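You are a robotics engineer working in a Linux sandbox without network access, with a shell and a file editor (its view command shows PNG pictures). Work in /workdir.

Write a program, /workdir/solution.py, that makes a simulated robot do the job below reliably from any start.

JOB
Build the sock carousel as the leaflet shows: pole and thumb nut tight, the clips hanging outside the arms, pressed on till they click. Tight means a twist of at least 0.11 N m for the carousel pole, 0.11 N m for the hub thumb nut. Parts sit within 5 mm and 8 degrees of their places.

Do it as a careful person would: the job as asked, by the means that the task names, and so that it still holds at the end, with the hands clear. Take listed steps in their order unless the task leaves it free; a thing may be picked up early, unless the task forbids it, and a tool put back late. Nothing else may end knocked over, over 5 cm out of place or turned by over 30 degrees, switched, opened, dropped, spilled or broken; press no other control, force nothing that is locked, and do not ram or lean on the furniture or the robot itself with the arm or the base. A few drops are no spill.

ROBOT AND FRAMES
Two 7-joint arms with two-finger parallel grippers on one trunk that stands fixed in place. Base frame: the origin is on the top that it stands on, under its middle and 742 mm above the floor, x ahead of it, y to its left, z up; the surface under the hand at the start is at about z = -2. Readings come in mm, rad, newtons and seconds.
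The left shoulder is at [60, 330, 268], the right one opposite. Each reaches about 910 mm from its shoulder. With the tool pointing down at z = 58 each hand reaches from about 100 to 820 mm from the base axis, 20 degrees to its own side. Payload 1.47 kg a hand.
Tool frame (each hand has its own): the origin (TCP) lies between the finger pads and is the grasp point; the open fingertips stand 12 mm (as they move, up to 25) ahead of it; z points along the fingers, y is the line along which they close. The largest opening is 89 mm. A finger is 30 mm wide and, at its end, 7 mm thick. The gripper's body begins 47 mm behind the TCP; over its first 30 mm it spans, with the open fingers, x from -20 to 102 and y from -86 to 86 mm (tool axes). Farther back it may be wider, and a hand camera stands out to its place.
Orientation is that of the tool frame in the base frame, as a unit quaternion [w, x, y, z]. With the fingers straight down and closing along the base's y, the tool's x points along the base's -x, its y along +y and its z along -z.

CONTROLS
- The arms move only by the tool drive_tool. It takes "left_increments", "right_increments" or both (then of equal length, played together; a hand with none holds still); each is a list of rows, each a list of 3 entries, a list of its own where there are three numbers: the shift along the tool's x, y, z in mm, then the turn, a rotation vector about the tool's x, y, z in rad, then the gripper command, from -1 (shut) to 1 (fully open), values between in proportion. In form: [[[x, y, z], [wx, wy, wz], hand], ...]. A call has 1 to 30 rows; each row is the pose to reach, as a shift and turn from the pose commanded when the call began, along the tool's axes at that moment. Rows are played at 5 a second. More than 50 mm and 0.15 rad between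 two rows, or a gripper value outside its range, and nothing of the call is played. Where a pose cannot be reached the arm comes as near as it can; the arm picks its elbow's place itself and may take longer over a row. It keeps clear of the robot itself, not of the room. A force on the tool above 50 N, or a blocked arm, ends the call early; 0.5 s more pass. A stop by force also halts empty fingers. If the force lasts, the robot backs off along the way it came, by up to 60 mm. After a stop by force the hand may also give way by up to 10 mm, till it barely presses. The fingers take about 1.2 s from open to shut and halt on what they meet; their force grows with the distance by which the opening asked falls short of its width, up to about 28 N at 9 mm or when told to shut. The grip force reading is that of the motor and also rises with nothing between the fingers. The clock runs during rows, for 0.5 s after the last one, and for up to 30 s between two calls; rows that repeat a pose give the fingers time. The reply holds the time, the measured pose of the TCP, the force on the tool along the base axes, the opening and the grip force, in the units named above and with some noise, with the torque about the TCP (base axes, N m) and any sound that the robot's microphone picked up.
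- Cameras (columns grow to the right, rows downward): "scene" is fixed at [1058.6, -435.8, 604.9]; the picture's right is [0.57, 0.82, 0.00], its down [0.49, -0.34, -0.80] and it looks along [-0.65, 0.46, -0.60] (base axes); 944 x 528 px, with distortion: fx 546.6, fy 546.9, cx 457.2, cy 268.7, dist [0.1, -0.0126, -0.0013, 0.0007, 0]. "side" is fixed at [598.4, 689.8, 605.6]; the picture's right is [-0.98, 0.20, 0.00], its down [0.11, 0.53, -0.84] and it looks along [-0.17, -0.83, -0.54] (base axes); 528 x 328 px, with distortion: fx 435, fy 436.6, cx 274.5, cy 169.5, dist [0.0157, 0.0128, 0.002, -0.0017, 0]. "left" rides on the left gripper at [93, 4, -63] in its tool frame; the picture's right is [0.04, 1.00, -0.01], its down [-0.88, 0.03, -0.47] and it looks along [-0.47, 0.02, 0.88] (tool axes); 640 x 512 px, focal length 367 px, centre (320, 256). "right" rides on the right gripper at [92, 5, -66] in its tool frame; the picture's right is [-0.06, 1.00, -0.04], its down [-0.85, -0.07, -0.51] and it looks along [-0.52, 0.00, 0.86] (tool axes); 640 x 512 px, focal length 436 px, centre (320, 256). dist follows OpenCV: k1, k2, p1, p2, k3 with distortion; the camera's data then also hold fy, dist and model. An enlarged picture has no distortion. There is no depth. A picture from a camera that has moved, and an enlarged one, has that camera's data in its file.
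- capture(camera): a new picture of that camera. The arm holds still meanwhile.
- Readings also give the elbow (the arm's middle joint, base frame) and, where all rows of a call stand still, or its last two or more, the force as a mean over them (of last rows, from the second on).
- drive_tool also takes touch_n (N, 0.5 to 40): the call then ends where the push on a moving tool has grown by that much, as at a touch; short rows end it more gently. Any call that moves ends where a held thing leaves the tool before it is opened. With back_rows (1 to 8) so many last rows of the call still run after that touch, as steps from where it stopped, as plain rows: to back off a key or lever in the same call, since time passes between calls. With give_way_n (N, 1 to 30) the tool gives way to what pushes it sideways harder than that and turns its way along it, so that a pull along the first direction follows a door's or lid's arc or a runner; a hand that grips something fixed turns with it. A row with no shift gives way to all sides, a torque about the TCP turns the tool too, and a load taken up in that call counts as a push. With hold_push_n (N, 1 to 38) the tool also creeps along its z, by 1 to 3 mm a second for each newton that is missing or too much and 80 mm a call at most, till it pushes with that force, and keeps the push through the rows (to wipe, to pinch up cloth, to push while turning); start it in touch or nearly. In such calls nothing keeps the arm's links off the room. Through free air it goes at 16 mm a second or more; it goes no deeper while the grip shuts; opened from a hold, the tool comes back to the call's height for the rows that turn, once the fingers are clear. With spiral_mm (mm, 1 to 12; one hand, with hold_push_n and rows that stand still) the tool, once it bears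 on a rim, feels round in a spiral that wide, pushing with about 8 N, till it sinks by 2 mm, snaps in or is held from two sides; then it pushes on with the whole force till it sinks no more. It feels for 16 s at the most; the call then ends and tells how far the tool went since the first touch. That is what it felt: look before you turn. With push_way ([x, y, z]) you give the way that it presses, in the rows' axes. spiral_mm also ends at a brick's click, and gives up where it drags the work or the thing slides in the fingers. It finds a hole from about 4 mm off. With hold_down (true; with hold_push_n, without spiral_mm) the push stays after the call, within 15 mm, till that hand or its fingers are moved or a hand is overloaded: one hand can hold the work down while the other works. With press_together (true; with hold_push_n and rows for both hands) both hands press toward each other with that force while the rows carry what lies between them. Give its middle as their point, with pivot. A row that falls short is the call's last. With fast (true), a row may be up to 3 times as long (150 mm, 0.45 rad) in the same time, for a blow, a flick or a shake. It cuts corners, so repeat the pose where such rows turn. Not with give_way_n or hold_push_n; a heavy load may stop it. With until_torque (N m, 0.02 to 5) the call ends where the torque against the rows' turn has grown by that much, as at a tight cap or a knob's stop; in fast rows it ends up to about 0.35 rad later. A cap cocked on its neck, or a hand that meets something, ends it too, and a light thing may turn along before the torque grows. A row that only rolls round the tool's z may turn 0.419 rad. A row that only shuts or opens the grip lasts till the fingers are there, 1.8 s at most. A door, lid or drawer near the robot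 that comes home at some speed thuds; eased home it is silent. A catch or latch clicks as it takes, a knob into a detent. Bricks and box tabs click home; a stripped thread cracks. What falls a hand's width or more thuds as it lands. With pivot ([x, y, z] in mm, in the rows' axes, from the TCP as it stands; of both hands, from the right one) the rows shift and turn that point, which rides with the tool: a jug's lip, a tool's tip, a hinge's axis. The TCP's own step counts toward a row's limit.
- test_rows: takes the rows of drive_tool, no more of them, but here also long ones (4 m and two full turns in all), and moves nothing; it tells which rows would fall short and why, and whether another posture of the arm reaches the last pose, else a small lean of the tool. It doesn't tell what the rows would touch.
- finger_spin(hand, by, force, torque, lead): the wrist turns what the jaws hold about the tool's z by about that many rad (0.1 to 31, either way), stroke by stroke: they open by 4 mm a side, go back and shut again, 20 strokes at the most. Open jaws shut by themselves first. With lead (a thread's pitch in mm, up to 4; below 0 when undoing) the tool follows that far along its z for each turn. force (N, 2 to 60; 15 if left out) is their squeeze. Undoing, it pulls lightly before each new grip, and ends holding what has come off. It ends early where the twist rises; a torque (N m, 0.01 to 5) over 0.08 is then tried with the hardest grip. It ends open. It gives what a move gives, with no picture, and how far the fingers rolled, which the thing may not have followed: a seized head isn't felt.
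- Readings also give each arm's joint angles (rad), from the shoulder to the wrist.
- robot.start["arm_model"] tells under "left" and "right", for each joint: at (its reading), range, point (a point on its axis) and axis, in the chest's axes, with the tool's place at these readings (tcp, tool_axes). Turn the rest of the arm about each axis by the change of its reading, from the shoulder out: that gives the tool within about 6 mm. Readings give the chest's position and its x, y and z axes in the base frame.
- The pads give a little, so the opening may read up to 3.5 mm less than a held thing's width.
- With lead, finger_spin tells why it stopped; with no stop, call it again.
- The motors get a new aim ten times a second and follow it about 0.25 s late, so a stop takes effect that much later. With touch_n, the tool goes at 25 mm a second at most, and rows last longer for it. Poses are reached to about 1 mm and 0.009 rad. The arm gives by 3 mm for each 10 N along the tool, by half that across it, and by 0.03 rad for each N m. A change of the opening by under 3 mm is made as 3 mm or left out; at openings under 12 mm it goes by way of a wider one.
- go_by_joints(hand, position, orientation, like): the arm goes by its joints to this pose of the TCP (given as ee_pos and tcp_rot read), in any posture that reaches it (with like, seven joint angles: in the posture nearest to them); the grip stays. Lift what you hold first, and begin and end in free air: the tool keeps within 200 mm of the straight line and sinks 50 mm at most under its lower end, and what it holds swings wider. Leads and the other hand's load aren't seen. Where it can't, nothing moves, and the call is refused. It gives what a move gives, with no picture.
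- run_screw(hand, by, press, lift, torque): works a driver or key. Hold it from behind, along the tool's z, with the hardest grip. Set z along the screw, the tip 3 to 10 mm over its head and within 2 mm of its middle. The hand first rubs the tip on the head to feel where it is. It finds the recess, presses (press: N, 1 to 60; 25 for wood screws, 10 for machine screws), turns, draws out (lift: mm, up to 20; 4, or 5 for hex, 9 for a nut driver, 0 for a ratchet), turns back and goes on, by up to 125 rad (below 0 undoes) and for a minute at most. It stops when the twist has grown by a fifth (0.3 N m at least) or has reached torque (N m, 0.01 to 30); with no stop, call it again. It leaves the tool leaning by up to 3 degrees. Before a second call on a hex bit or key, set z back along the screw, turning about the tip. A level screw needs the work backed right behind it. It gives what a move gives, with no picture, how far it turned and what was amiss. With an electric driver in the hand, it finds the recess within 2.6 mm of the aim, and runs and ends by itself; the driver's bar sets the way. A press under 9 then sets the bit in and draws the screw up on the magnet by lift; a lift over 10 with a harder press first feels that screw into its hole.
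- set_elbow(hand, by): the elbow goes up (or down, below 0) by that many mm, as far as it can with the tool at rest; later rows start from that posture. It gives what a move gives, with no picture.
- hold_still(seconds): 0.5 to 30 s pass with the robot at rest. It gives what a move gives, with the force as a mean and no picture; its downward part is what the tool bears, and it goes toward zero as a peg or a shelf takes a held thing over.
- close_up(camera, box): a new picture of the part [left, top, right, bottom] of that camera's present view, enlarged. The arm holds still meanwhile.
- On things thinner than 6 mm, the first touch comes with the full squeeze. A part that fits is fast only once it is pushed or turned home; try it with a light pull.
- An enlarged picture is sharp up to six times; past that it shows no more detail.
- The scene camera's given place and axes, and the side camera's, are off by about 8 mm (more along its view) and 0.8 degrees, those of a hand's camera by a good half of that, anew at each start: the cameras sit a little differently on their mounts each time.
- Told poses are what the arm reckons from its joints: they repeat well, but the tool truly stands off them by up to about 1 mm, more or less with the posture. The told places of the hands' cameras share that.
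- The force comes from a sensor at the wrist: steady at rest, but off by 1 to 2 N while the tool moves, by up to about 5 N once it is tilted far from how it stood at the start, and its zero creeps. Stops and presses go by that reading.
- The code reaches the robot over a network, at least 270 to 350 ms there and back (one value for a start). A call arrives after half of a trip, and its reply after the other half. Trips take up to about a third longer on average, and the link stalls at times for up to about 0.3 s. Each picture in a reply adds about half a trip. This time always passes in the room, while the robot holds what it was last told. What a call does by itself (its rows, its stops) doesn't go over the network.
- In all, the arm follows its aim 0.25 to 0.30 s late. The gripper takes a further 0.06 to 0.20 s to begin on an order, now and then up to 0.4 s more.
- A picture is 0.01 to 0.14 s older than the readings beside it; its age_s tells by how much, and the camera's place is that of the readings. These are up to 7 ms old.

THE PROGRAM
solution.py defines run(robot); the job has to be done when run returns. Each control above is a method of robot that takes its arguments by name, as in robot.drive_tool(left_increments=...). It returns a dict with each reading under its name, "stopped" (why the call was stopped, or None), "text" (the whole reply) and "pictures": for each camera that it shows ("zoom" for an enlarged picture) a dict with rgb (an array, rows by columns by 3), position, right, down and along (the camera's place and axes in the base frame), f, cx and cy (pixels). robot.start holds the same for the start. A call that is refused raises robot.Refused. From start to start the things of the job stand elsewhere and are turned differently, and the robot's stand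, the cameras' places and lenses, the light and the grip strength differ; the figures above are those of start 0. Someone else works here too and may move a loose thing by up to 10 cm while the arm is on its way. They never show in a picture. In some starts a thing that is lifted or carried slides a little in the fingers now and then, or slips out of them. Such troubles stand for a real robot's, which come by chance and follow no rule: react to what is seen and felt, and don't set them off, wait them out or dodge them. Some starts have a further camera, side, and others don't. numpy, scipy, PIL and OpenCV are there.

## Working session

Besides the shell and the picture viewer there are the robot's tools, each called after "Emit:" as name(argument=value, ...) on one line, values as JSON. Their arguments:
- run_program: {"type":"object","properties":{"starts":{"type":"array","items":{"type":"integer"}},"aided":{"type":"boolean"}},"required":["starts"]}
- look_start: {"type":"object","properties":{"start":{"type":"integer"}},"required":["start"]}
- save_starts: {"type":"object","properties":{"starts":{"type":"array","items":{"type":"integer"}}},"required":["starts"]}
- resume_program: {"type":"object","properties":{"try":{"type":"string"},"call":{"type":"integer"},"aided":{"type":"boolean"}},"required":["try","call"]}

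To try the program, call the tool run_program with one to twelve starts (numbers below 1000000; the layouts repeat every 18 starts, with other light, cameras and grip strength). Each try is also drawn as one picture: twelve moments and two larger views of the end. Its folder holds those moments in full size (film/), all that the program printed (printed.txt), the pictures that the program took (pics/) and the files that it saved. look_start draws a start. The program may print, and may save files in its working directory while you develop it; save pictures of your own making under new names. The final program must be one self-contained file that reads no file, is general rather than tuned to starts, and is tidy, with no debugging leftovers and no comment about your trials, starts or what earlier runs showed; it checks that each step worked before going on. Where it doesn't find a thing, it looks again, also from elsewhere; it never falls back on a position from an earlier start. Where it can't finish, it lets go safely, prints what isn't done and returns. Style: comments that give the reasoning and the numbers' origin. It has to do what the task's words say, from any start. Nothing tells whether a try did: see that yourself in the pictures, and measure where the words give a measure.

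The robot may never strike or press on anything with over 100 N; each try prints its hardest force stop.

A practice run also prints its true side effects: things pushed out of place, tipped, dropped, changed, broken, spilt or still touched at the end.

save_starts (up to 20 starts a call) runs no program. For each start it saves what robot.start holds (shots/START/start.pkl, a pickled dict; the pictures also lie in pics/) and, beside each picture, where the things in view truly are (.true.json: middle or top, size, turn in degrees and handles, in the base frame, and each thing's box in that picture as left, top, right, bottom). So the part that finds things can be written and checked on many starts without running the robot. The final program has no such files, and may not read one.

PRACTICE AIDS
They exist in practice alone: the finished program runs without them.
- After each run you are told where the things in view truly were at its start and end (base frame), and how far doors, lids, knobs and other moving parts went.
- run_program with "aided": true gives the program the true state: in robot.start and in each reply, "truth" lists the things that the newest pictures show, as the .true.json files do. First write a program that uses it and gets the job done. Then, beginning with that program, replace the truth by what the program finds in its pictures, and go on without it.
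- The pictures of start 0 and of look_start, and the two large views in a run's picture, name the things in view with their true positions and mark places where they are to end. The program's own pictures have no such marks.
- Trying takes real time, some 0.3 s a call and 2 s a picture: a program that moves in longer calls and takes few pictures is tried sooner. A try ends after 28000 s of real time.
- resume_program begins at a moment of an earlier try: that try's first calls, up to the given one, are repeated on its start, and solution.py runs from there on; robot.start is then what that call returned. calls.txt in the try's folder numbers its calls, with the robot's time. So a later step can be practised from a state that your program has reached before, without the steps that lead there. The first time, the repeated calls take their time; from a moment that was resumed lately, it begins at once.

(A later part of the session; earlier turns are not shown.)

```bash
cd /workdir; cat src/g_scene.py src/h_hand.py src/i_grasp.py
```

```text
# --------------------------------------------------------------------------
# What stands where.
# --------------------------------------------------------------------------

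def board_solids():
    """The work board and what is built on it, with x toward the clips and z = 0 on its top:
    the board, the arms' two rails (one with room for pegs), the clips' rail, and the pole's two rests."""
    rest = [box(8, 40, (0, 8)), box(8, (9.5, 15.5), (0, 18.5)), box(8, (-15.5, -9.5), (0, 18.5))]
    rails = [box(x, (-95, 135), (0, 18)) for x in ((-312, -305), (-297, -290), (-223.5, -213.5))]
    return [box(720, (-110, 150), (-10, 0)), *rails, box((107, 344), (-49, -33), (0, 46)),
            *placed(rest, shift(149, 110)), *placed(rest, shift(257, 110))]


def leaflet_solid():
    """The leaflet's plate, from the middle of its lower edge, leaning toward +y."""
    return box(423, (0, 303), (-1.5, 0)).placed(turn(EX, 60 * DEG))


class Scene:
    """All that is known of the table. Until it has been seen, all under the leaflet's height is shunned."""

    def __init__(self):
        self.scale, self.kinds, self.parts = 0.97, make_kinds(0.97), []
        self.table, self.board, self.leaflet, self.last_seen = 10.0, None, None, None
        self.furniture = [box((170, 2000), 4000, (0, 280))]

    def solids(self, without=()):
        """The table, the robot's post, the furniture, and the parts that no hand holds."""
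        return [box(4000, 4000, (self.table - 200, self.table)), rod(120, (-50, 1200)), *self.furniture,
                *(s for part in self.parts if part.state != "held" and part not in without for s in part.solids())]

    def built(self):
        return [part for part in self.parts if part.state not in ("loose", "held")]

    def having(self, name, *states):
        return [part for part in self.parts if part.kind.name == name and (not states or part.state in states)]

    def lacks(self, name):
        return self.kinds[name].count - len(self.having(name))


# --------------------------------------------------------------------------
# Moving a hand.
# --------------------------------------------------------------------------

class Trouble(Exception):
    """A step did not work out; the caller may look again and retry."""


class Hand:
    """One arm with its gripper and camera. load is the part that it holds, at hold in the tool frame."""

    def __init__(self, robot, name, scene):
        self.robot, self.name, self.scene, self.other = robot, name, scene, None
        start = robot.start
        self.chain = Chain(start["arm_model"][name], pose(np.array(start["chest axes"]).T, start["chest position"]))
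        self.read(start)
        self.take_aim()
        first = View(start["pictures"][name])
        self.mount, self.fix, self.white = inv(self.T) @ first.told, np.eye(4), 1.0
        self.f, self.centre, self.size = first.f, first.centre, first.size
        self.grip, self.load, self.hold, self.calibrated = 1.0, None, None, False
        self.tare()
        self.random, self.known_balls = np.random.default_rng(0), {}

    # ---- readings

    def read(self, reply):
        if self.name + "_ee_pos" in reply:
            w, x, y, z = reply[self.name + "_tcp_rot"]
            self.T = pose(Rotation.from_quat([x, y, z, w]).as_matrix(), reply[self.name + "_ee_pos"])
            self.q, self.gap = np.array(reply[self.name + "_joint angles"]), reply[self.name + "_finger_gap"]
            self.force = np.array(reply[self.name + "_contact_force"])
            self.torque = np.array(reply[self.name + "_torque"])

    def call(self, control, **arguments):
        reply = getattr(self.robot, control)(**arguments)
        self.read(reply)
        self.other.read(reply)
        self.heard += str(reply.get("heard", ""))
        for hand in (self, self.other):
            # The thinnest part reads 6 mm or more between the pads.
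            if hand.load is not None and hand.gap < 2:
                raise Trouble(f"the {hand.release('loose').kind.name} slipped out of the fingers")
        return reply

    def tare(self):
        """Forces and sounds count from now on."""
        self.zero, self.heard = self.force, ""

    def release(self, state):
        part, self.load = self.load, None
        part.T, part.state = self.T @ self.hold, state
        return part

    # ---- shape

    def solids(self, T=None, gap=None):
        gripper = finger_solids(self.gap if gap is None else gap) + palm_solids(self.mount @ self.fix)
        return placed(gripper, self.T if T is None else T)

    def balls(self, gap, fine=False):
        """The gripper as balls in the tool frame: few and large for travelling, or fine for grasping."""
        key = round(gap), fine
        if key not in self.known_balls:
            solids = self.solids(np.eye(4), key[0])
            if fine:
                tips = [box(31, (s * key[0] / 2, s * (key[0] / 2 + 7)), tip_reach(key[0]) - np.array([2, 0]))
                        for s in (-1, 1)]
                balls = [s.balls(12) for s in solids] + [s.balls(1, 5) for s in tips]
            else:
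                balls = [Solid(s.T, np.maximum(s.half, 8) + 1).balls(22, 1.7) for s in solids]
            self.known_balls[key] = np.vstack(balls)
        return self.known_balls[key]

    def travel_balls(self):
        balls = self.balls(self.gap)
        return balls if self.load is None else np.vstack([balls, carried(self.load.kind.balls, [self.hold])[0]])

    def whole_body(self, q=None, tool=None):
        q = self.q if q is None else q
        return np.concatenate([self.chain.balls(q), carried(self.travel_balls() if tool is None else tool,
                                                            self.chain.tcp(q))], 1)

    def clearance(self, Q, solids, tool=None, other=None, arm_only=False):
        """The least room that each posture leaves to the solids, to the other arm and to the arm itself."""
        Q = np.atleast_2d(Q)
        arm = self.chain.balls(Q)
        tool = carried(self.travel_balls() if tool is None else tool, self.chain.tcp(Q))
        joints = LINK_BALLS[:, 0]
        moving, outer = arm[:, joints >= 2], np.concatenate([arm[:, joints >= 6], tool], 1)
        other = self.other.whole_body() if other is None else other
        least = [room(moving, solids, 40), room_between(outer, arm[:, joints <= 3]),
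                 room_between(tool, arm[:, (joints == 4) | (joints == 5)]) + 10, room_between(moving, other)]
        if not arm_only:
            least += [room(tool, solids, 40), room_between(tool, other)]
        return np.min(least, 0)

    # ---- travelling by the joints

    def plan(self, goal, margin=18.0):
        """Postures that lead to the goal in straight joint moves, clear of everything; or None."""
        solids, tool, other = self.scene.solids(), self.travel_balls(), self.other.whole_body()
        ends = np.array([self.q, goal])
        at_ends, end_places = self.clearance(ends, solids, tool, other), self.chain.tcp(ends)[:, :3, 3]

        def headway(a, b):
            """The share of the move from a to b that is free."""
            # The weights are about how far (mm) a radian of each joint moves the hand.
            count = int(np.abs(b - a) @ (650, 650, 450, 500, 280, 280, 110) / 30) + 3
            Q = np.linspace(a, b, count)
            for first in range(0, count, 12):
                some = Q[first:first + 12]
                # Near a cramped start or goal the room may be as small as it is there.
                away = norm(self.chain.tcp(some)[:, None, :3, 3] - end_places)
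                short = self.clearance(some, solids, tool, other) < np.minimum(margin, (at_ends - 2 + 0.06 * away).min(1))
                if short.any():
                    return (first + short.argmax() - 1) / count
            return 1.0

        def straightened(path):
            kept = [0]
            while kept[-1] < len(path) - 1:
                later = range(len(path) - 1, kept[-1] + 1, -1)
                kept.append(next((k for k in later if headway(path[kept[-1]], path[k]) == 1), kept[-1] + 1))
            return [path[k] for k in kept[1:]]

        if headway(*ends) == 1:
            return [goal]
        # Grow a tree from each end until they see each other: first by backing out and rising, then at random.
        trees = [[[q]] for q in ends]
        for attempt in range(400):
            side = attempt % 2
            branch = trees[side][-1 if attempt < 8 else -self.random.integers(min(len(trees[side]), 6) + 1)]
            q, good = branch[-1], True
            if attempt < 8 or attempt % 6 < 4:
                scatter = self.random.normal(0, attempt >= 8, 6)
                T = shift(*50 * scatter[:3] + 70 * EZ) @ self.chain.tcp(q)[0] @ pose(rot(0.15 * scatter[3:]), -30 * EZ)
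                (q,), (good,) = self.chain.solve(T, [q])
            else:
                towards = self.rest_posture() if attempt % 4 < 2 else trees[1 - side][-1][-1]
                q = q + (towards - q) * self.random.uniform(0, 1, 7) + self.random.normal(0, 0.2, 7)
                q = np.clip(q, self.chain.lo + 0.15, self.chain.hi - 0.15)
            share = headway(branch[-1], q) if good and q[3] > 0.62 else 0
            if share < 0.3:
                continue
            q = q if share == 1 else branch[-1] + 0.8 * share * (q - branch[-1])
            trees[side].append(branch + [q])
            for opposite in trees[1 - side][-1:] + sorted(trees[1 - side][:-1], key=lambda b: norm(b[-1] - q))[:1]:
                if headway(q, opposite[-1]) == 1:
                    path = branch + [q] + opposite[::-1]
                    return straightened(path[::-1] if side else path)
        return None

    def joint_move(self, q, splits=3):
        """One straight joint move; in halves where the robot would refuse it whole."""
        way = self.chain.tcp(np.linspace(self.q, q, 9))
        places = way[:, :3, 3]
        # The robot allows 200 mm off the straight line and 50 mm under the lower end.
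        wide = norm(places - np.linspace(places[0], places[-1], 9)).max() > 160
        if not splits or not (wide or places[[0, -1], 2].min() - places[:, 2].min() > 35):
            x, y, z, w = Rotation.from_matrix(way[-1, :3, :3]).as_quat().tolist()
            try:
                reply = self.call("go_by_joints", hand=self.name, position=places[-1].tolist(),
                                  orientation=[w, x, y, z], like=q.tolist())
                self.take_aim()
                return not reply["stopped"] and np.abs(self.q - q).max() < 0.8
            except self.robot.Refused:
                if not splits:
                    return False
        return self.joint_move((self.q + q) / 2, splits - 1) and self.joint_move(q, splits - 1)

    def go(self, q):
        """Travels to the posture; tells whether it got there."""
        for margin in (18.0, 32.0):
            path = self.plan(q, margin)
            if path is None:
                return False
            if all(self.joint_move(step) for step in path):
                return True
        return False

    def effort(self, q):
        return self.chain.strain(q) + np.abs(q - self.q) @ (0.15, 0.15, 0.15, 0.15, 0.15, 0.15, 0.06)

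    def reachable(self, poses):
        """(index, posture) for each way to stand at one of the tool poses, well over all that may lie about."""
        ways = [(k, q) for k, some in enumerate(self.chain.postures(poses)) for q in some]
        if ways:
            solids = self.scene.solids() + [box(4000, 4000, (-200, self.scene.table + 50))]
            ways = [way for way, free in zip(ways, self.clearance([q for _, q in ways], solids)) if free > 24]
        return ways

    def rest_posture(self):
        """Folded up high and swung to its own side, out of the other arm's way and of the cameras'."""
        return np.array([-0.45, -0.45, 0.0, 1.85, 0.0, 1.7, np.clip(self.q[6], -2.6, 2.6)])

    def rest(self):
        return np.abs(self.q - self.rest_posture())[:6].max() < 0.3 or self.go(self.rest_posture())

    # ---- straight moves and the grip

    def drive(self, rows, **options):
        return self.call("drive_tool", **{self.name + "_increments": rows}, **options)

    def still(self, count=1):
        return self.drive([[[0, 0, 0], [0, 0, 0], self.grip]] * count)

    def take_aim(self):
        self.aim, self.aims_seen = self.T, 1

    def slide(self, T, step=30.0, bearing=False, **options):
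        """Commands the tool straight to T, step mm a row. With bearing it presses on something,
        so that it is bound to stand off the commanded pose."""
        distance, angle = apart(self.aim, T)
        count = int(np.clip(np.ceil(max(distance / step, angle / 0.13)), 1, 30))
        D = inv(self.aim) @ T
        reply = self.drive([[(D[:3, 3] * k / count).tolist(), (rotvec(D[:3, :3]) * k / count).tolist(), self.grip]
                            for k in range(1, count + 1)], **options)
        if reply["stopped"] or (not bearing and apart(T, self.T)[0] > 2.5):
            self.take_aim()
        elif bearing:
            self.aim = T
        else:
            # Each move ends a few tenths off at random, so the commanded pose is averaged and not chased.
            self.aims_seen = min(self.aims_seen + 1, 5)
            self.aim = between(T, self.T, 1 / self.aims_seen)
        return reply

    def jaws(self, gap):
        self.grip = float(np.clip(2 * gap / FULL_GAP - 1, -1, 1))
        return self.still()

    # ---- the camera

    def view(self, picture):
        # The last two solids are the camera itself.
        return View(picture, self.fix, self.white, self.solids()[:-2] + self.other.solids())

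    def snap(self, point=None, radius=None):
        """A picture; with a point and a radius, enlarged to show just that ball."""
        if point is not None:
            p = apply(inv(self.T @ self.mount @ self.fix), point)
            scale = self.f / max(p[2], 30.0)
            area = zoom_box(p[:2] * scale + self.centre, radius * scale * norm(p) / max(p[2], 30.0), self.size)
            if area:
                return self.view(self.robot.close_up(camera=self.name, box=area)["pictures"]["zoom"])
        return self.view(self.robot.capture(camera=self.name)["pictures"][self.name])

    def viewing_poses(self, point, way, distance, rolls=8):
        """Tool poses that put the camera that far from the point along way. The point comes
        a little above the picture's middle, since the fingers fill its lower part."""
        camera = frame(point + way * distance, -way, EY)
        return [camera @ turn(EZ, roll) @ turn(EX, -0.1) @ inv(self.mount @ self.fix)
                for roll in np.arange(rolls) * 2 * np.pi / rolls]

    def look_round(self, point, distance, count, elevation=65, radius=None, without=(), roll=False):
        """Up to count pictures of the point from well spread directions; with roll, the camera
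        is also held another way up for each. Nothing but the parts without may be in the way."""
        ways = [heading(a * DEG, e * DEG) for e in (elevation, elevation - 18) for a in range(0, 360, 30)] + [EZ]
        solids = [s for s in self.scene.solids(without) + self.other.solids() if s.distance(point) > 20]
        ways = [way for way in ways if not hidden(point[None] + 40 * way, point + distance * way, solids, 5)[0]]
        poses = [T for way in ways for T in self.viewing_poses(point, way, distance)]
        options, views = self.reachable(poses) if poses else [], []

        def worth(option):
            camera = poses[option[0]] @ self.mount
            way = unit(camera[:3, 3] - point)
            spread = min([norm((way - unit(view.eye - point))[:2]) for view in views] + [0.65])
            rolled = min([norm(camera[:3, 0] - view.T[:3, 0]) for view in views] + [1.2])
            return 6 * spread + 3 * roll * rolled - 4 * abs(np.arcsin(way[2]) - elevation * DEG) - self.effort(option[1])

        for _ in range(count + 3):
            if options and len(views) < count:
                _, q = options.pop(int(np.argmax([worth(option) for option in options])))
                if self.go(q):
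                    views.append(self.snap(None if radius is None else point, radius))
        return views


def zoom_box(pixel, radius, size):
    """The part of a picture round a pixel for close_up, or None where there is little to gain."""
    half = size / size.min() * max(radius, size.min() / 12)
    if half[0] > 0.45 * size[0]:
        return None
    pixel = np.clip(pixel, half, size - half)
    return [int(round(v)) for v in (*(pixel - half), *(pixel + half))]


# --------------------------------------------------------------------------
# Choosing grasps.
# --------------------------------------------------------------------------

PLAY = 9.0      # the jaws stand this much wider than a part when they come and go
BACK = 40.0     # and they come and go straight along the fingers for this far
LIFT = 60.0     # a part is first raised by this much, which clears the rails and the spindle

Station = namedtuple("Station", "cost hand grasp opening tool q target")


def raised(hand, tools, lift):
    """The tool poses raised by lift; at the end of the arm's reach, also drawn in so as to need no more of it."""
    wrists, tools = hand.chain.to_wrist(tools), np.array(tools)
    excess = np.maximum(norm(wrists + lift * EZ) - np.maximum(norm(wrists), 700), 0)
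    tools[..., :3, 3] += lift * EZ - excess[..., None] * unit(wrists)
    return tools


def stations(hand, grasps, poses, solids, lift, play=PLAY):
    """The ways for the hand to hold a part at one of the poses with one of the grasps, the best first.
    The open fingers must come and go freely, and the hand must be able to rise by lift."""
    if not len(grasps) or not len(poses):
        return []
    tools = (np.array(poses)[None] @ np.array([g.T for g in grasps])[:, None]).reshape(-1, 4, 4)
    widths = np.repeat([g.width for g in grasps], len(poses))
    # The wrist reaches 725 mm from the shoulder at the most.
    index = np.flatnonzero(norm(hand.chain.to_wrist(tools)) < 725)
    free = np.full(len(tools), 6.0)
    # The first test takes only every ninth ball, to weed out most of the grasps cheaply.
    for wider, back, up, stride in ((play, 0, 0, 9), (play, 0, 0, 1), (0, 0, 0, 1), (play, BACK / 3, 0, 1),
                                    (play, BACK, 0, 1), (0, 0, lift / 5, 1), (0, 0, lift / 2, 1), (0, 0, lift, 1)):
        for width in np.unique(widths[index]):
            some = index[widths[index] == width]
            balls = carried(hand.balls(width + wider, True)[::stride], shift(z=up) @ tools[some] @ shift(z=-back))
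            free[some] = np.minimum(free[some], room(balls, solids, 6))
        index = index[free[index] > 1.0]
    ways = [(k, q) for k, some in zip(index, hand.chain.postures(tools[index]) if len(index) else ()) for q in some]
    if not ways:
        return []
    index, Q = (np.array(column) for column in zip(*ways))
    parked = hand.other.whole_body(hand.other.rest_posture())
    good = hand.clearance(Q, solids, hand.balls(40), parked, arm_only=True) > 12
    for away in (tools[index] @ shift(z=-BACK), raised(hand, tools[index], lift)):
        beside, reached = hand.chain.solve(away, Q)
        good &= reached & (np.abs(beside - Q).max(1) < 0.7)
        good &= hand.clearance(beside, solids, hand.balls(40), parked, arm_only=True) > 12
    found = []
    for k, q in zip(index[good], Q[good]):
        grasp = grasps[k // len(poses)]
        found.append(Station(grasp.cost + 1.2 / free[k] + hand.chain.strain(q), hand, grasp, grasp.width + play,
                             tools[k], q, k % len(poses)))
    return sorted(found, key=lambda station: station.cost)


def best_of_each(found):
    """Of the stations, only the best one for each grasp."""
    return sorted({id(s.grasp): s for s in found[::-1]}.values(), key=lambda station: station.cost)


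def batches(kind):
    size = 12 if kind.round else 60
    return [kind.grasps[first:first + size] for first in range(0, len(kind.grasps), size)]


def direct(hand, part, goals, lift, play):
    """The best station at which one hand can take the part so as to set it at one of the goals; or None."""
    solids, found = hand.scene.solids([part]), []
    for batch in batches(part.kind):
        # Even the easiest two stations add about 0.5 to twice the grasp's own cost.
        if found and (2 * batch[0].cost + 0.5 > min(found)[0] or len(found) > 60):
            break
        picks = {id(s.grasp): s for s in stations(hand, batch, part.kind.twins(part.T), solids, LIFT, play)[::-1]}
        for put in best_of_each(stations(hand, [s.grasp for s in picks.values()], goals, solids, lift)):
            found.append((picks[id(put.grasp)].cost + put.cost, len(found), picks[id(put.grasp)]))
    return min(found)[2] if found else None


def beside_grasp(giver, kind, held, grasps):
    """Those of the grasps with which the other hand can come to a part while the giver holds it and then leaves."""
    grasps = [Grasp(T @ g.T, g.width, g.cost) for g in grasps for T in kind.twins(np.eye(4))[::2]]
    for comes, leaves in ((0, 0), (BACK / 2, 0), (BACK, 0), (0, BACK / 2), (0, BACK)):
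        solids = [s for wider in (0, PLAY) for s in giver.solids(held.T @ shift(z=-leaves), held.width + wider)]
        kept = []
        for width in {g.width for g in grasps}:
            some = [g for g in grasps if g.width == width]
            balls = np.vstack([giver.other.balls(width + wider, True) for wider in (0, PLAY)])
            # Each of the two arms may stand a millimetre off its told place.
            free = room(carried(balls, [g.T @ shift(z=-comes) for g in some]), solids, 8)
            kept += [Grasp(g.T, g.width, g.cost + 1 / gap) for g, gap in zip(some, free) if gap > 2.5]
        grasps = kept
    return sorted(grasps, key=lambda g: g.cost)


def meeting(giver, held, grasp):
    """The two stations at which the other hand can take over with the grasp, over the middle of the table; or None."""
    taker, solids = giver.other, giver.scene.solids()
    # Each gripper is to point from its own side toward the other.
    axes = frame(np.zeros(3), held.T[:3, 2] - grasp.T[:3, 2] + 0.002 * (grasp.T - held.T)[:3, 3], held.T[:3, 0])
    poses = [frame((x, 0, z), taker.chain.shoulder - giver.chain.shoulder, EX) @ turn(EZ, angle * DEG) @ inv(axes)
             for x in (300, 400, 500) for z in (140, 240, 380) for angle in range(0, 360, 30)]
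    gives, takes = stations(giver, [held], poses, solids, 0), stations(taker, [grasp], poses, solids, 0)
    pairs = [(give, take) for give in gives for take in takes if give.target == take.target]
    for give, take in sorted(pairs, key=lambda pair: pair[0].cost + pair[1].cost + pair[0].tool[2, 3] / 400):
        if all(a.hand.clearance(a.q, solids, a.hand.balls(a.opening), b.hand.chain.balls(b.q))[0] > 16
               for a, b in ((give, take), (take, give))):
            return give, take
    return None


def passing(giver, kind, held, finals, builder):
    """The meeting that comes next on the way to the builder's holding the part by one of the finals; or None.
    If the builder has it now, the other hand must take it so that it can give it back."""
    if giver is not builder:
        grasps = beside_grasp(giver, kind, held, finals)[:4]
    else:
        grasps = beside_grasp(giver, kind, held, kind.grasps[::1 + len(kind.grasps) // 300])
        grasps = [(g.cost + back[0].cost, k, g) for k, g in enumerate(grasps[::1 + len(grasps) // 40])
                  for back in [beside_grasp(giver.other, kind, g, finals)] if back]
        grasps = [g for _, _, g in sorted(grasps)[:6]]
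    for grasp in grasps:
        pair = meeting(giver, held, grasp)
        if pair and (giver is not builder or passing(giver.other, kind, grasp, finals, builder)):
            return pair
    return None
```

```bash
cd /workdir; cat src/j_survey.py src/k_look.py
```

```text
# --------------------------------------------------------------------------
# The survey: the board, the camera's true place, and every part.
# --------------------------------------------------------------------------

def nearest_views(views, point, count=4):
    """The views that show the point largest."""
    showing = [view for view in views if view.shows(point + 15 * np.array([EX, EY, -EX, -EY]), border=5).all()]
    return sorted(showing, key=lambda view: norm(view.eye - point) / view.f)[:count]


def grey_point(views):
    """Floor, table and leaflet are grey or white, so the middle tint of the dull pixels is the light's."""
    pixels = np.vstack([view.rgb[::4, ::4].reshape(-1, 3) for view in views]).astype(float)
    pixels = pixels[(pixels.min(1) > 50) & (pixels.max(1) < 245) & (pixels.max(1) < 1.4 * pixels.min(1))]
    return np.median(pixels / pixels.mean(1, keepdims=True), 0) if len(pixels) else 1.0


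def mean_likeness(views, colour, points):
    values = [colour(view.sample(view.project(points)[None]))[0][view.shows(points)] for view in views]
    return np.concatenate(values + [[0]]).mean()


def overview(hand):
    """Looks over the whole table from high up, and finds the board and the leaflet roughly."""
    scene, side, views = hand.scene, np.sign(hand.chain.shoulder[1]), []
    hand.other.rest()
    for x, y in ((450, 550), (700, 330), (480, 300), (280, 220), (280, -130), (480, 0), (700, 0)):
        views += hand.look_round(np.array([x, side * y, 0.0]), 580, 1, 78)
    if not views:
        raise Trouble("the hand can't look over the table")
    hand.white = grey_point(views)
    for view in views:
        view.white = hand.white
    score, board = (spots(views, wooden, (690, 252), [8], (450, 0), (650, 800), 1, 8, 1) + [(0, None)])[0]
    if score < 0.4:
        raise Trouble("the board is not to be seen")
    # The clips' rail tells the board's ends apart.
    half = np.array(list(itertools.product(range(80, 350, 6), range(-130, 130, 6), [50])))
    board = max(board, board @ turn(EZ, np.pi), key=lambda T: mean_likeness(views, teal, apply(T, half)))
    scene.board = board @ shift(-4, -19)
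    scene.leaflet = find_leaflet(views, scene.board @ shift(z=-10), 6)
    scene.furniture = [box((-430, 430), (-150, 220), (0, 75)).placed(scene.board)]
    return views


def find_leaflet(views, beside, within):
    """The leaflet stands somewhere behind the board and faces it."""
    shape = Shape([leaflet_solid()], 10)
    guesses = [beside @ shift(x, y) @ turn(EZ, angle * DEG)
               for x in range(-120, 151, 45) for y in (190, 230, 270) for angle in range(-36, 25, 12)]
    return best_fit(views, shape, guesses, 30, within, sigma=(50, 50, 5, 1e-3, 1e-3, 0.2))[1]


def recognise(kind, views, table, around, radius, most, within, others=()):
    """What may be parts of this kind within the radius: (support, pose), the likeliest first."""
    found, colour = [], kind.shape.colour
    for size, heights, poses in kind.lies:
        levels = np.add.outer(table, heights).ravel()
        for score, spot in spots(views, colour, size, levels, around, radius, most, 2.0, min(len(views), 2)):
            near = nearest_views(views, spot[:3, 3], 6)
            face = apply(spot, np.outer(np.linspace(-0.4, 0.4, 9) * size[0], EX))
            if score > 0.3 and mean_likeness(near, colour, face) > 0.25:
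                sure, T = best_fit(near, kind.shape, [spot @ T for T in poses], 3.5 + min(size) / 12, within, others)
                found.append((sure + 0.3 * score, len(found), sure, T))
    return [entry[2:] for entry in sorted(found, reverse=True)]


def seen_alone(kind, view, point):
    """How sure one picture is of such a part near the point, and its pose there. Before
    the camera is calibrated the pictures disagree, and depths are off by centimetres."""
    return (recognise(kind, [view], (-40, -20, 0, 20), point, 55, 2, 0.6) + [(0, None)])[0]


def find_hub(scene, views):
    """The orange disc that is most like the hub and least like the cover."""
    def vote(point):
        return max([2 * seen_alone(scene.kinds["hub"], view, point)[0] - seen_alone(scene.kinds["cover"], view, point)[0]
                    for view in nearest_views(views, point)] + [0])

    discs = spots(views, orange, [54], [10, 20, 30], scene.board[:3, 3], 450, 3, 3)
    if not discs:
        raise Trouble("the hub is not to be seen")
    return max((T[:3, 3] for _, T in discs), key=vote)


def calibrate(hand, views):
    """Finds the camera's true place and the kit's scale from pictures of the hub, which has the
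    crispest edges. Near and far pictures tell the scale from a shift along the camera's axis.
    Returns the hub."""
    scene, kind = hand.scene, hand.scene.kinds["hub"]
    point, top = find_hub(scene, views), 2 * kind.shape.middle
    close = hand.look_round(point, 200, 4, 70, 55, roll=True) + hand.look_round(point, 300, 4, 50, 55, roll=True)
    alone = [(sure, view, T) for view in close for sure, T in [seen_alone(kind, view, point)] if sure > 0.6]
    if len(alone) < 4:
        raise Trouble("the hub can't be seen from all round")
    # The camera is told to about 5 mm and half a degree.
    doubt = np.array([5, 5, 5, 0.01, 0.01, 0.01])

    def misses(x):
        """How far each picture's line of sight to the hub passes the point x[6:], with the camera moved by x[:6]."""
        return np.concatenate([0.3 * x[:6] / doubt] + [
            250 * (unit(apply(inv(view.T) @ T, top)) - unit(apply(inv(nudged(view.T, x[:6])), x[6:])))
            for _, view, T in alone])

    def moved(x):
        return nudged(T, x[6:12]) @ np.diag([1 + x[12]] * 3 + [1])

    def term(view):
        return view, kind.shape, lambda x: view.T @ inv(nudged(view.T, x[:6])) @ moved(x)

    def move_cameras(x):
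        for view in views + close:
            view.T = nudged(view.T, x[:6])

    x = least_squares(misses, np.append(np.zeros(6), point), loss="soft_l1", x_scale=np.append(doubt, [5] * 3)).x
    T = pose(max(alone, key=lambda entry: entry[0])[2][:3, :3], x[6:]) @ shift(*-top)
    move_cameras(x)
    for some, first in ((close, 3), (close + nearest_views(views, point, 6), 0.8)):
        x = align([term(view) for view in some], [*doubt, 5, 5, 5, 0.1, 0.1, 0.1, 0.04], narrowing(first, 0.25) + [0.25])
        T = moved(x)
        move_cameras(x)
    fix = inv(close[0].told) @ close[0].T
    note('cal', len(close), support(close, kind.shape, T, 0.3), fix[:3, 3], 'pole', 223 * scene.scale * norm(T[:3, 0]))
    if support(close, kind.shape, T, 0.3) < 0.55:
        raise Trouble("the pictures of the hub don't agree")
    hand.fix, hand.calibrated, scene.scale = fix, True, scene.scale * norm(T[:3, 0])
    scene.kinds = make_kinds(scene.scale)
    return Part(scene.kinds["hub"], frame(T[:3, 3], T[:3, 2], T[:3, 0]))


def find_base(scene, views):
    kind = scene.kinds["base"]
    for _, spot in spots(views, grey, kind.lies[0].size, [5, 15, 25], scene.board[:3, 3], 220, 2, 4, 1):
        T = fit(views, kind.shape, spot @ shift(z=-7), 15, 0.5, (15, 15, 15, FIXED, FIXED, FIXED))
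        note('base', support(views, kind.shape, T), T[:3, 3])
        if support(views, kind.shape, T) > kind.proof:
            return T
    raise Trouble("the base is not to be seen")


def measure_fixtures(hand, views):
    """Fits the base, the board and the leaflet. The base gives the board's height best."""
    scene = hand.scene
    base, board = find_base(scene, views), Shape([s.scaled(scene.scale) for s in board_solids()], 4)
    guesses = [pose(scene.board[:3, :3], (*T[:2, 3], base[2, 3])) @ turn(EZ, angle * DEG)
               for T in (base, scene.board) for angle in range(-6, 7, 2)]
    sure, scene.board = best_fit(views, board, guesses, 12, 0.7, sigma=(20, 20, FIXED, FIXED, FIXED, 0.1))
    if sure < 0.4:
        raise Trouble("the board is not as it should be")
    scene.leaflet = fit(views, Shape([leaflet_solid()], 10), scene.leaflet, 20, 1.5, (20, 20, 10, 0.03, FIXED, 0.1))
    scene.table = scene.board[2, 3] - 10.5
    # The leaflet has a flat foot behind it, and each of the robot's arms stands on a plate.
    scene.furniture = placed(board.solids, scene.board) + placed([leaflet_solid(), box(423, (0, 150), (0, 3))], scene.leaflet)
    scene.furniture += [box(130, 130, (-30, 0)).placed(shift(*arm.chain.shoulder[:2])) for arm in (hand, hand.other)]
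    scene.parts.append(Part(scene.kinds["base"], base, "fitted"))


def vacant(scene, kind, T, without=()):
    """Whether a part at T would be another one than those that are known."""
    return all(norm(part.middle - apply(T, kind.shape.middle)) > 9 for part in scene.parts if part not in without)


def find_parts(scene, views, around, radius, level):
    """Adds the missing parts that the views show within the radius, lying on or a little over the level.
    The kinds come in such an order that a place is taken before a likeness could claim it."""
    for kind in scene.kinds.values():
        if scene.lacks(kind.name):
            for sure, T in recognise(kind, views, level, around, radius, 2 * kind.count + 3, 0.5, scene.solids()):
                if (scene.lacks(kind.name) and sure > kind.proof and vacant(scene, kind, T)
                        and overlap(kind.shape, T, scene.solids()) < 3):
                    scene.parts.append(Part(kind, T))
                    note('found', kind.name, sure, scene.parts[-1].middle, T[2, 2])


def tour(hand, stops=((-300, -40), (-300, 130), (330, 30), (150, 40), (-60, 40))):
    """Three pictures of each of the stops, given as places on the board; by default they cover it and its margins."""
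    return [view for x, y in stops for view in hand.look_round(apply(hand.scene.board, (x, y, 10)), 350, 3, 68)]


def survey(hand):
    """Finds everything, and returns the hand that is nearer to the board: it does the building."""
    scene = hand.scene
    views = overview(hand)
    if norm(hand.other.chain.shoulder - scene.board[:3, 3]) < norm(hand.chain.shoulder - scene.board[:3, 3]) - 50:
        hand = hand.other
        views = overview(hand)
    views += tour(hand)
    scene.parts = [calibrate(hand, views)]
    measure_fixtures(hand, views)
    find_parts(scene, views, scene.board[:3, 3], 500, scene.table)
    return hand


# --------------------------------------------------------------------------
# How the parts go together, and close looks at them.
# --------------------------------------------------------------------------

# In the leaflet's order. parent: the kind that a part goes on. seats: its places there.
# entry: how high over its seat it first meets the parent. inside: the height under which it is
# surely in and not on the rim. feel: the push (N) that finding the way in may take; only the arms'
# pegs are a tight fit. capture: how far apart tries may lie without missing the way in.
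Joint = namedtuple("Joint", "parent seats entry inside feel capture")
JOINTS = {"pole": Joint("base", [shift(z=25.8)], 14.1, 7.5, 3.0, 1.7),
          "hub": Joint("pole", [shift(z=169.5)], 53.5, 3.0, 3.0, 1.1),
          "arm": Joint("hub", [turn(EZ, k * np.pi / 3) @ shift(18, 0, 20) for k in range(6)], 16.0, 12.5, 9.0, 0.9),
          "cover": Joint("pole", [shift(z=199.5)], 23.5, 3.0, 3.0, 0.9),
          "nut": Joint("pole", [shift(z=210.7)], 12.3, 10.7, 3.0, 1.1),
          "clip": Joint("arm", [shift(88, 0, 10)], 7.0, 4.0, 4.0, 0.9)}


def levelled(T):
    return frame(T[:3, 3], EZ, T[:3, 0])


def free_seats(scene, kind):
    """The places that are still open to a part of this kind: (parent, seat), and their upright poses."""
    joint, seats = JOINTS[kind.name], []
    for parent, seat in itertools.product(scene.having(joint.parent, "fitted"), joint.seats):
        seat = pose(seat[:3, :3], seat[:3, 3] * scene.scale)
        if not any(part.parent is parent and norm((part.seat - seat)[:3, 3]) < 1 for part in scene.built()):
            seats += [(parent, twin) for twin in kind.twins(seat)]
    return seats, [levelled(parent.T @ seat) for parent, seat in seats]


def close_views(hand, point, radius, without, nearest=230):
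    """Three enlarged pictures of a point, from as near as the arm gets."""
    views = []
    for distance in (nearest, 340, 480):
        if len(views) < 3:
            views += hand.look_round(point, distance, 3 - len(views), 55, radius, without)
    if len(views) < 2:
        raise Trouble("the camera can't get a view")
    return views


def inspect(hand, part):
    """Measures a part that lies loose or is in the other hand. A loose one that isn't there is struck off."""
    scene, kind = hand.scene, part.kind
    others, radius = scene.solids([part]), kind.shape.size / 2 + 14
    views = close_views(hand, part.middle, radius, [part])
    guesses = [part.T] + [shift(*3 * way) @ part.T for way in (*np.eye(3), *-np.eye(3))]
    if part.state == "loose":
        guesses += [T for _, T in recognise(kind, views, scene.table, part.middle, radius, 3, 0.4, others)
                    if vacant(scene, kind, T, [part])]
    _, T = best_fit(views, kind.shape, guesses, 3, 0.4, others)
    # Each of the arm's postures has a small error of its own, so the cameras may give a little.
    place = about(T, kind.shape.middle)
    T = place(align([(view, kind.shape, place) for view in views], (3, 3, 3, 0.1, 0.1, 0.1), narrowing(1.2, 0.3),
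                    others, dict.fromkeys(views, 0.3)))
    sure = support(views, kind.shape, T, 0.4, others)
    note('inspect', kind.name, len(views), sure, 'moved', *apart(T, part.T), apply(T, kind.shape.middle), 'up', T[2, 2], LOOK(views, kind, T))
    if sure > kind.proof:
        part.T = T
        return
    if part.state == "loose":
        strike_off(scene, part)
    raise Trouble(f"the {kind.name} is not where it was")


def strike_off(scene, part):
    scene.parts.remove(part)
    scene.last_seen = part.middle


def search(hand, name, thorough):
    """Looks for a missing part: round where it was last seen, on the carousel, along the board, and all round it."""
    scene, views = hand.scene, []
    if scene.last_seen is not None:
        point = np.append(scene.last_seen[:2], scene.table + 20)
        views += hand.look_round(point, 380, 5, 65)
        if not thorough:
            find_parts(scene, views, point, 200, scene.table)
    if scene.lacks(name):
        views += tour(hand)
        if not thorough:
            find_parts(scene, views, scene.board[:3, 3], 500, scene.table)
    for hub in scene.having("hub", "fitted") if scene.lacks(name) else ():
        find_parts(scene, hand.look_round(hub.middle, 300, 4, 55), hub.middle, 150, hub.middle[2] + 10)
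    if scene.lacks(name):
        views += tour(hand, [(-500, -150), (-500, 100), (-400, 330), (-130, 430), (130, 430), (400, 330), (520, 100),
                             (450, -150), (150, -200), (-180, -200)])
        find_parts(scene, views, scene.board[:3, 3], 700, scene.table)
    if not scene.having(name, "loose"):
        raise Trouble(f"a missing {name} is nowhere to be seen")


def refit_carousel(scene, views, sigma, first, facing=EX, hiding=()):
    """Fits the carousel as a whole: it may have shifted, and the hub with all that it carries may have
    turned and rocked. sigma is along facing, across it and up. Returns how many edges agree, of how many."""
    parts = scene.built()
    pivot = frame((scene.having("hub", "fitted") + parts)[0].middle, EZ, facing)

    def place(part):
        turns, T = part.kind.name in ("hub", "arm", "clip"), inv(pivot) @ part.T
        return lambda x: pivot @ pose(rot(x[3:] * turns), x[:3]) @ T

    known = [part for part in parts if part.state == "fitted"]
    others = dict(enumerate(scene.solids([part]) + list(hiding) for part in known for _ in views))
    x = align([(view, part.kind.shape, place(part)) for part in known for view in views], sigma, narrowing(first, 0.35), others)
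    for part in parts:
        part.T = place(part)(x)
    counts = np.sum([edge_counts(views, part.kind.shape, part.T, 0.6, scene.solids([part]) + list(hiding))
                     for part in known], 0)
    note('  refit', x[:3], x[3:] / DEG, counts[0] / counts[1], int(counts[1]))
    return counts


def find_turn(scene, views):
    """Finds how far the hub has spun, from its arms if it has any."""
    for hub in scene.having("hub", "fitted"):
        telling = scene.having("arm", "fitted") or [hub]
        span = 180 if 0 < len(scene.having("arm", "fitted")) < 6 else 30
        spins = [shift(*hub.middle) @ turn(EZ, angle * DEG) @ shift(*-hub.middle) for angle in range(-span, span, 2)]
        best = max(spins, key=lambda S: sum(support(views, part.kind.shape, S @ part.T, 1.5) for part in telling[:3]))
        for part in scene.built():
            if part.kind.name in ("hub", "arm", "clip"):
                part.T = best @ part.T


def measure_carousel(hand):
    """Measures where the carousel stands now, and checks the part that came last."""
    scene, sigma = hand.scene, (5, 5, 1, 0.03, 0.03, 0.2)
    base, = scene.having("base")
    for attempt in range(2):
        built = scene.built()
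        top = np.append(base.T[:2, 3], max(s.high[2] for part in built for s in part.solids()) - 30)
        # Only the clips need the arms' far ends in the picture.
        wide = bool(scene.having("nut", "fast", "fitted"))
        views = close_views(hand, top, 135 if wide else 70, built, 270 if wide else 230)
        # A pole that has just come is all that shows up there.
        if scene.having("pole", "set", "fast"):
            break
        before = [part.T for part in built]
        if not scene.having("nut", "fast") and np.divide(*refit_carousel(scene, views, sigma, 3)) > 0.5:
            break
        for part, T in zip(built, before):
            part.T = T
        find_turn(scene, views)
        if np.divide(*refit_carousel(scene, views, sigma, 6)) > 0.4:
            break
        if attempt:
            raise Trouble("the carousel is not as it was")
        # It has been shifted by more than a fit bridges, so look for its base from higher up.
        found = find_base(scene, hand.look_round(base.T[:3, 3], 480, 4, 55, without=built))
        move = shift(*(found - base.T)[:3, 3])
        for part in built:
            part.T = move @ part.T
    for part in built:
        if part.state != "fitted":
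            check_seat(scene, views, part)
    if scene.having("pole", "fitted"):
        refit_carousel(scene, views, sigma, 2)
    # An arm has a little play in its socket, which tells at its pin.
    for arm in scene.having("arm", "fitted") if wide else ():
        arm.T = fit(views, arm.kind.shape, arm.parent.T @ arm.seat, 2, 0.5, (0.5, 1, 1, FIXED, 0.02, 0.02), scene.solids([arm]))


def check_seat(scene, views, part):
    """Sees whether a part is down in its place, still stands high on it, or isn't there."""
    kind, joint, seat = part.kind, JOINTS[part.kind.name], part.parent.T @ part.seat
    guesses = [part.T] + [shift(z=z) @ seat for z in np.linspace(0, joint.entry, int(joint.entry / 4) + 2)]
    if kind.name == "hub":
        guesses += [seat @ turn(EZ, angle * DEG) for angle in (15, 30, 45)]
    if kind.name == "pole":
        # Until it is screwed on, it leans by a few degrees.
        guesses += [shift(z=4) @ seat @ turn(heading(angle * DEG), lean * DEG) for angle in range(0, 360, 45) for lean in (1.5, 4)]
    sure, T = best_fit(views, kind.shape, guesses, 3, 0.5, scene.solids([part]), (3, 3, 3, 0.05, 0.05, 0.1), True)
    off = inv(seat) @ T
    height, aside = off[2, 3], norm((apply(off, kind.shape.middle) - kind.shape.middle)[:2])
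    angle = np.arccos(min(off[2, 2], 1)) if kind.round else apart(seat, T)[1]
    note('  seat', kind.name, part.state, sure, 'H', height, 'aside', aside, 'angle', angle / DEG, LOOK(views, kind, T))
    if sure < 0.8 * kind.proof or aside > 8 or angle > 15 * DEG:
        part.state = "loose"
        raise Trouble(f"the {kind.name} is not on its seat")
    part.T = T
    if part.state == "fast":
        # Well within the 5 mm and 8 degrees that the job allows.
        if height > 2.5 or aside > 4 or angle > 6 * DEG:
            part.state = "loose" if kind.name in ("hub", "cover") else "set"
            raise Trouble(f"the {kind.name} is not right down")
        part.state, part.T = "fitted", frame(seat[:3, 3], EZ, T[:3, 0]) if kind.round else seat


def check_hold(hand, view):
    """Sees how the part sits in the fingers. The pads fix it across the jaws, but it may have slid or
    swung between them. Returns how far its seating end has moved since it was last seen."""
    kind, others = hand.load.kind, hand.scene.solids()
    pads = hand.T @ shift(z=tip_reach(hand.gap) - 6)

    def fitted(guess, first, sigma):
        def place(x):
            return nudged(pads, x) @ guess @ inv(pads) @ hand.T @ hand.hold

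        T = place(align([(view, kind.shape, place)], (sigma, 0.3, sigma, 0.01, sigma / 25, 0.01), narrowing(first, 0.3), others))
        return support([view], kind.shape, T, 0.3, others), T

    sure, T = fitted(np.eye(4), 1.2, 0.5)
    slid = max((fitted(shift(x, 0, z) @ turn(EY, angle * DEG), 3.5, 4) for x, z in ((0, 0), (4, 4), (-4, -4))
                for angle in (0, -10, 10)), key=lambda found: found[0])
    note('  hold', kind.name, sure, (inv(hand.T) @ T - hand.hold)[:3, 3], apart(T, hand.T @ hand.hold)[1] / DEG, 'slid', slid[0], (inv(hand.T) @ slid[1] - hand.hold)[:3, 3], apart(slid[1], hand.T @ hand.hold)[1] / DEG, LOOK([view], kind, slid[1] if slid[0] > sure + 0.08 else T))
    if slid[0] > sure + 0.08:
        sure, T = slid
    if sure < 0.3:
        raise Trouble(f"the {kind.name} can't be made out in the fingers")
    moved, hand.hold = apart(T, hand.T @ hand.hold)[0], inv(hand.T) @ T
    return moved
```

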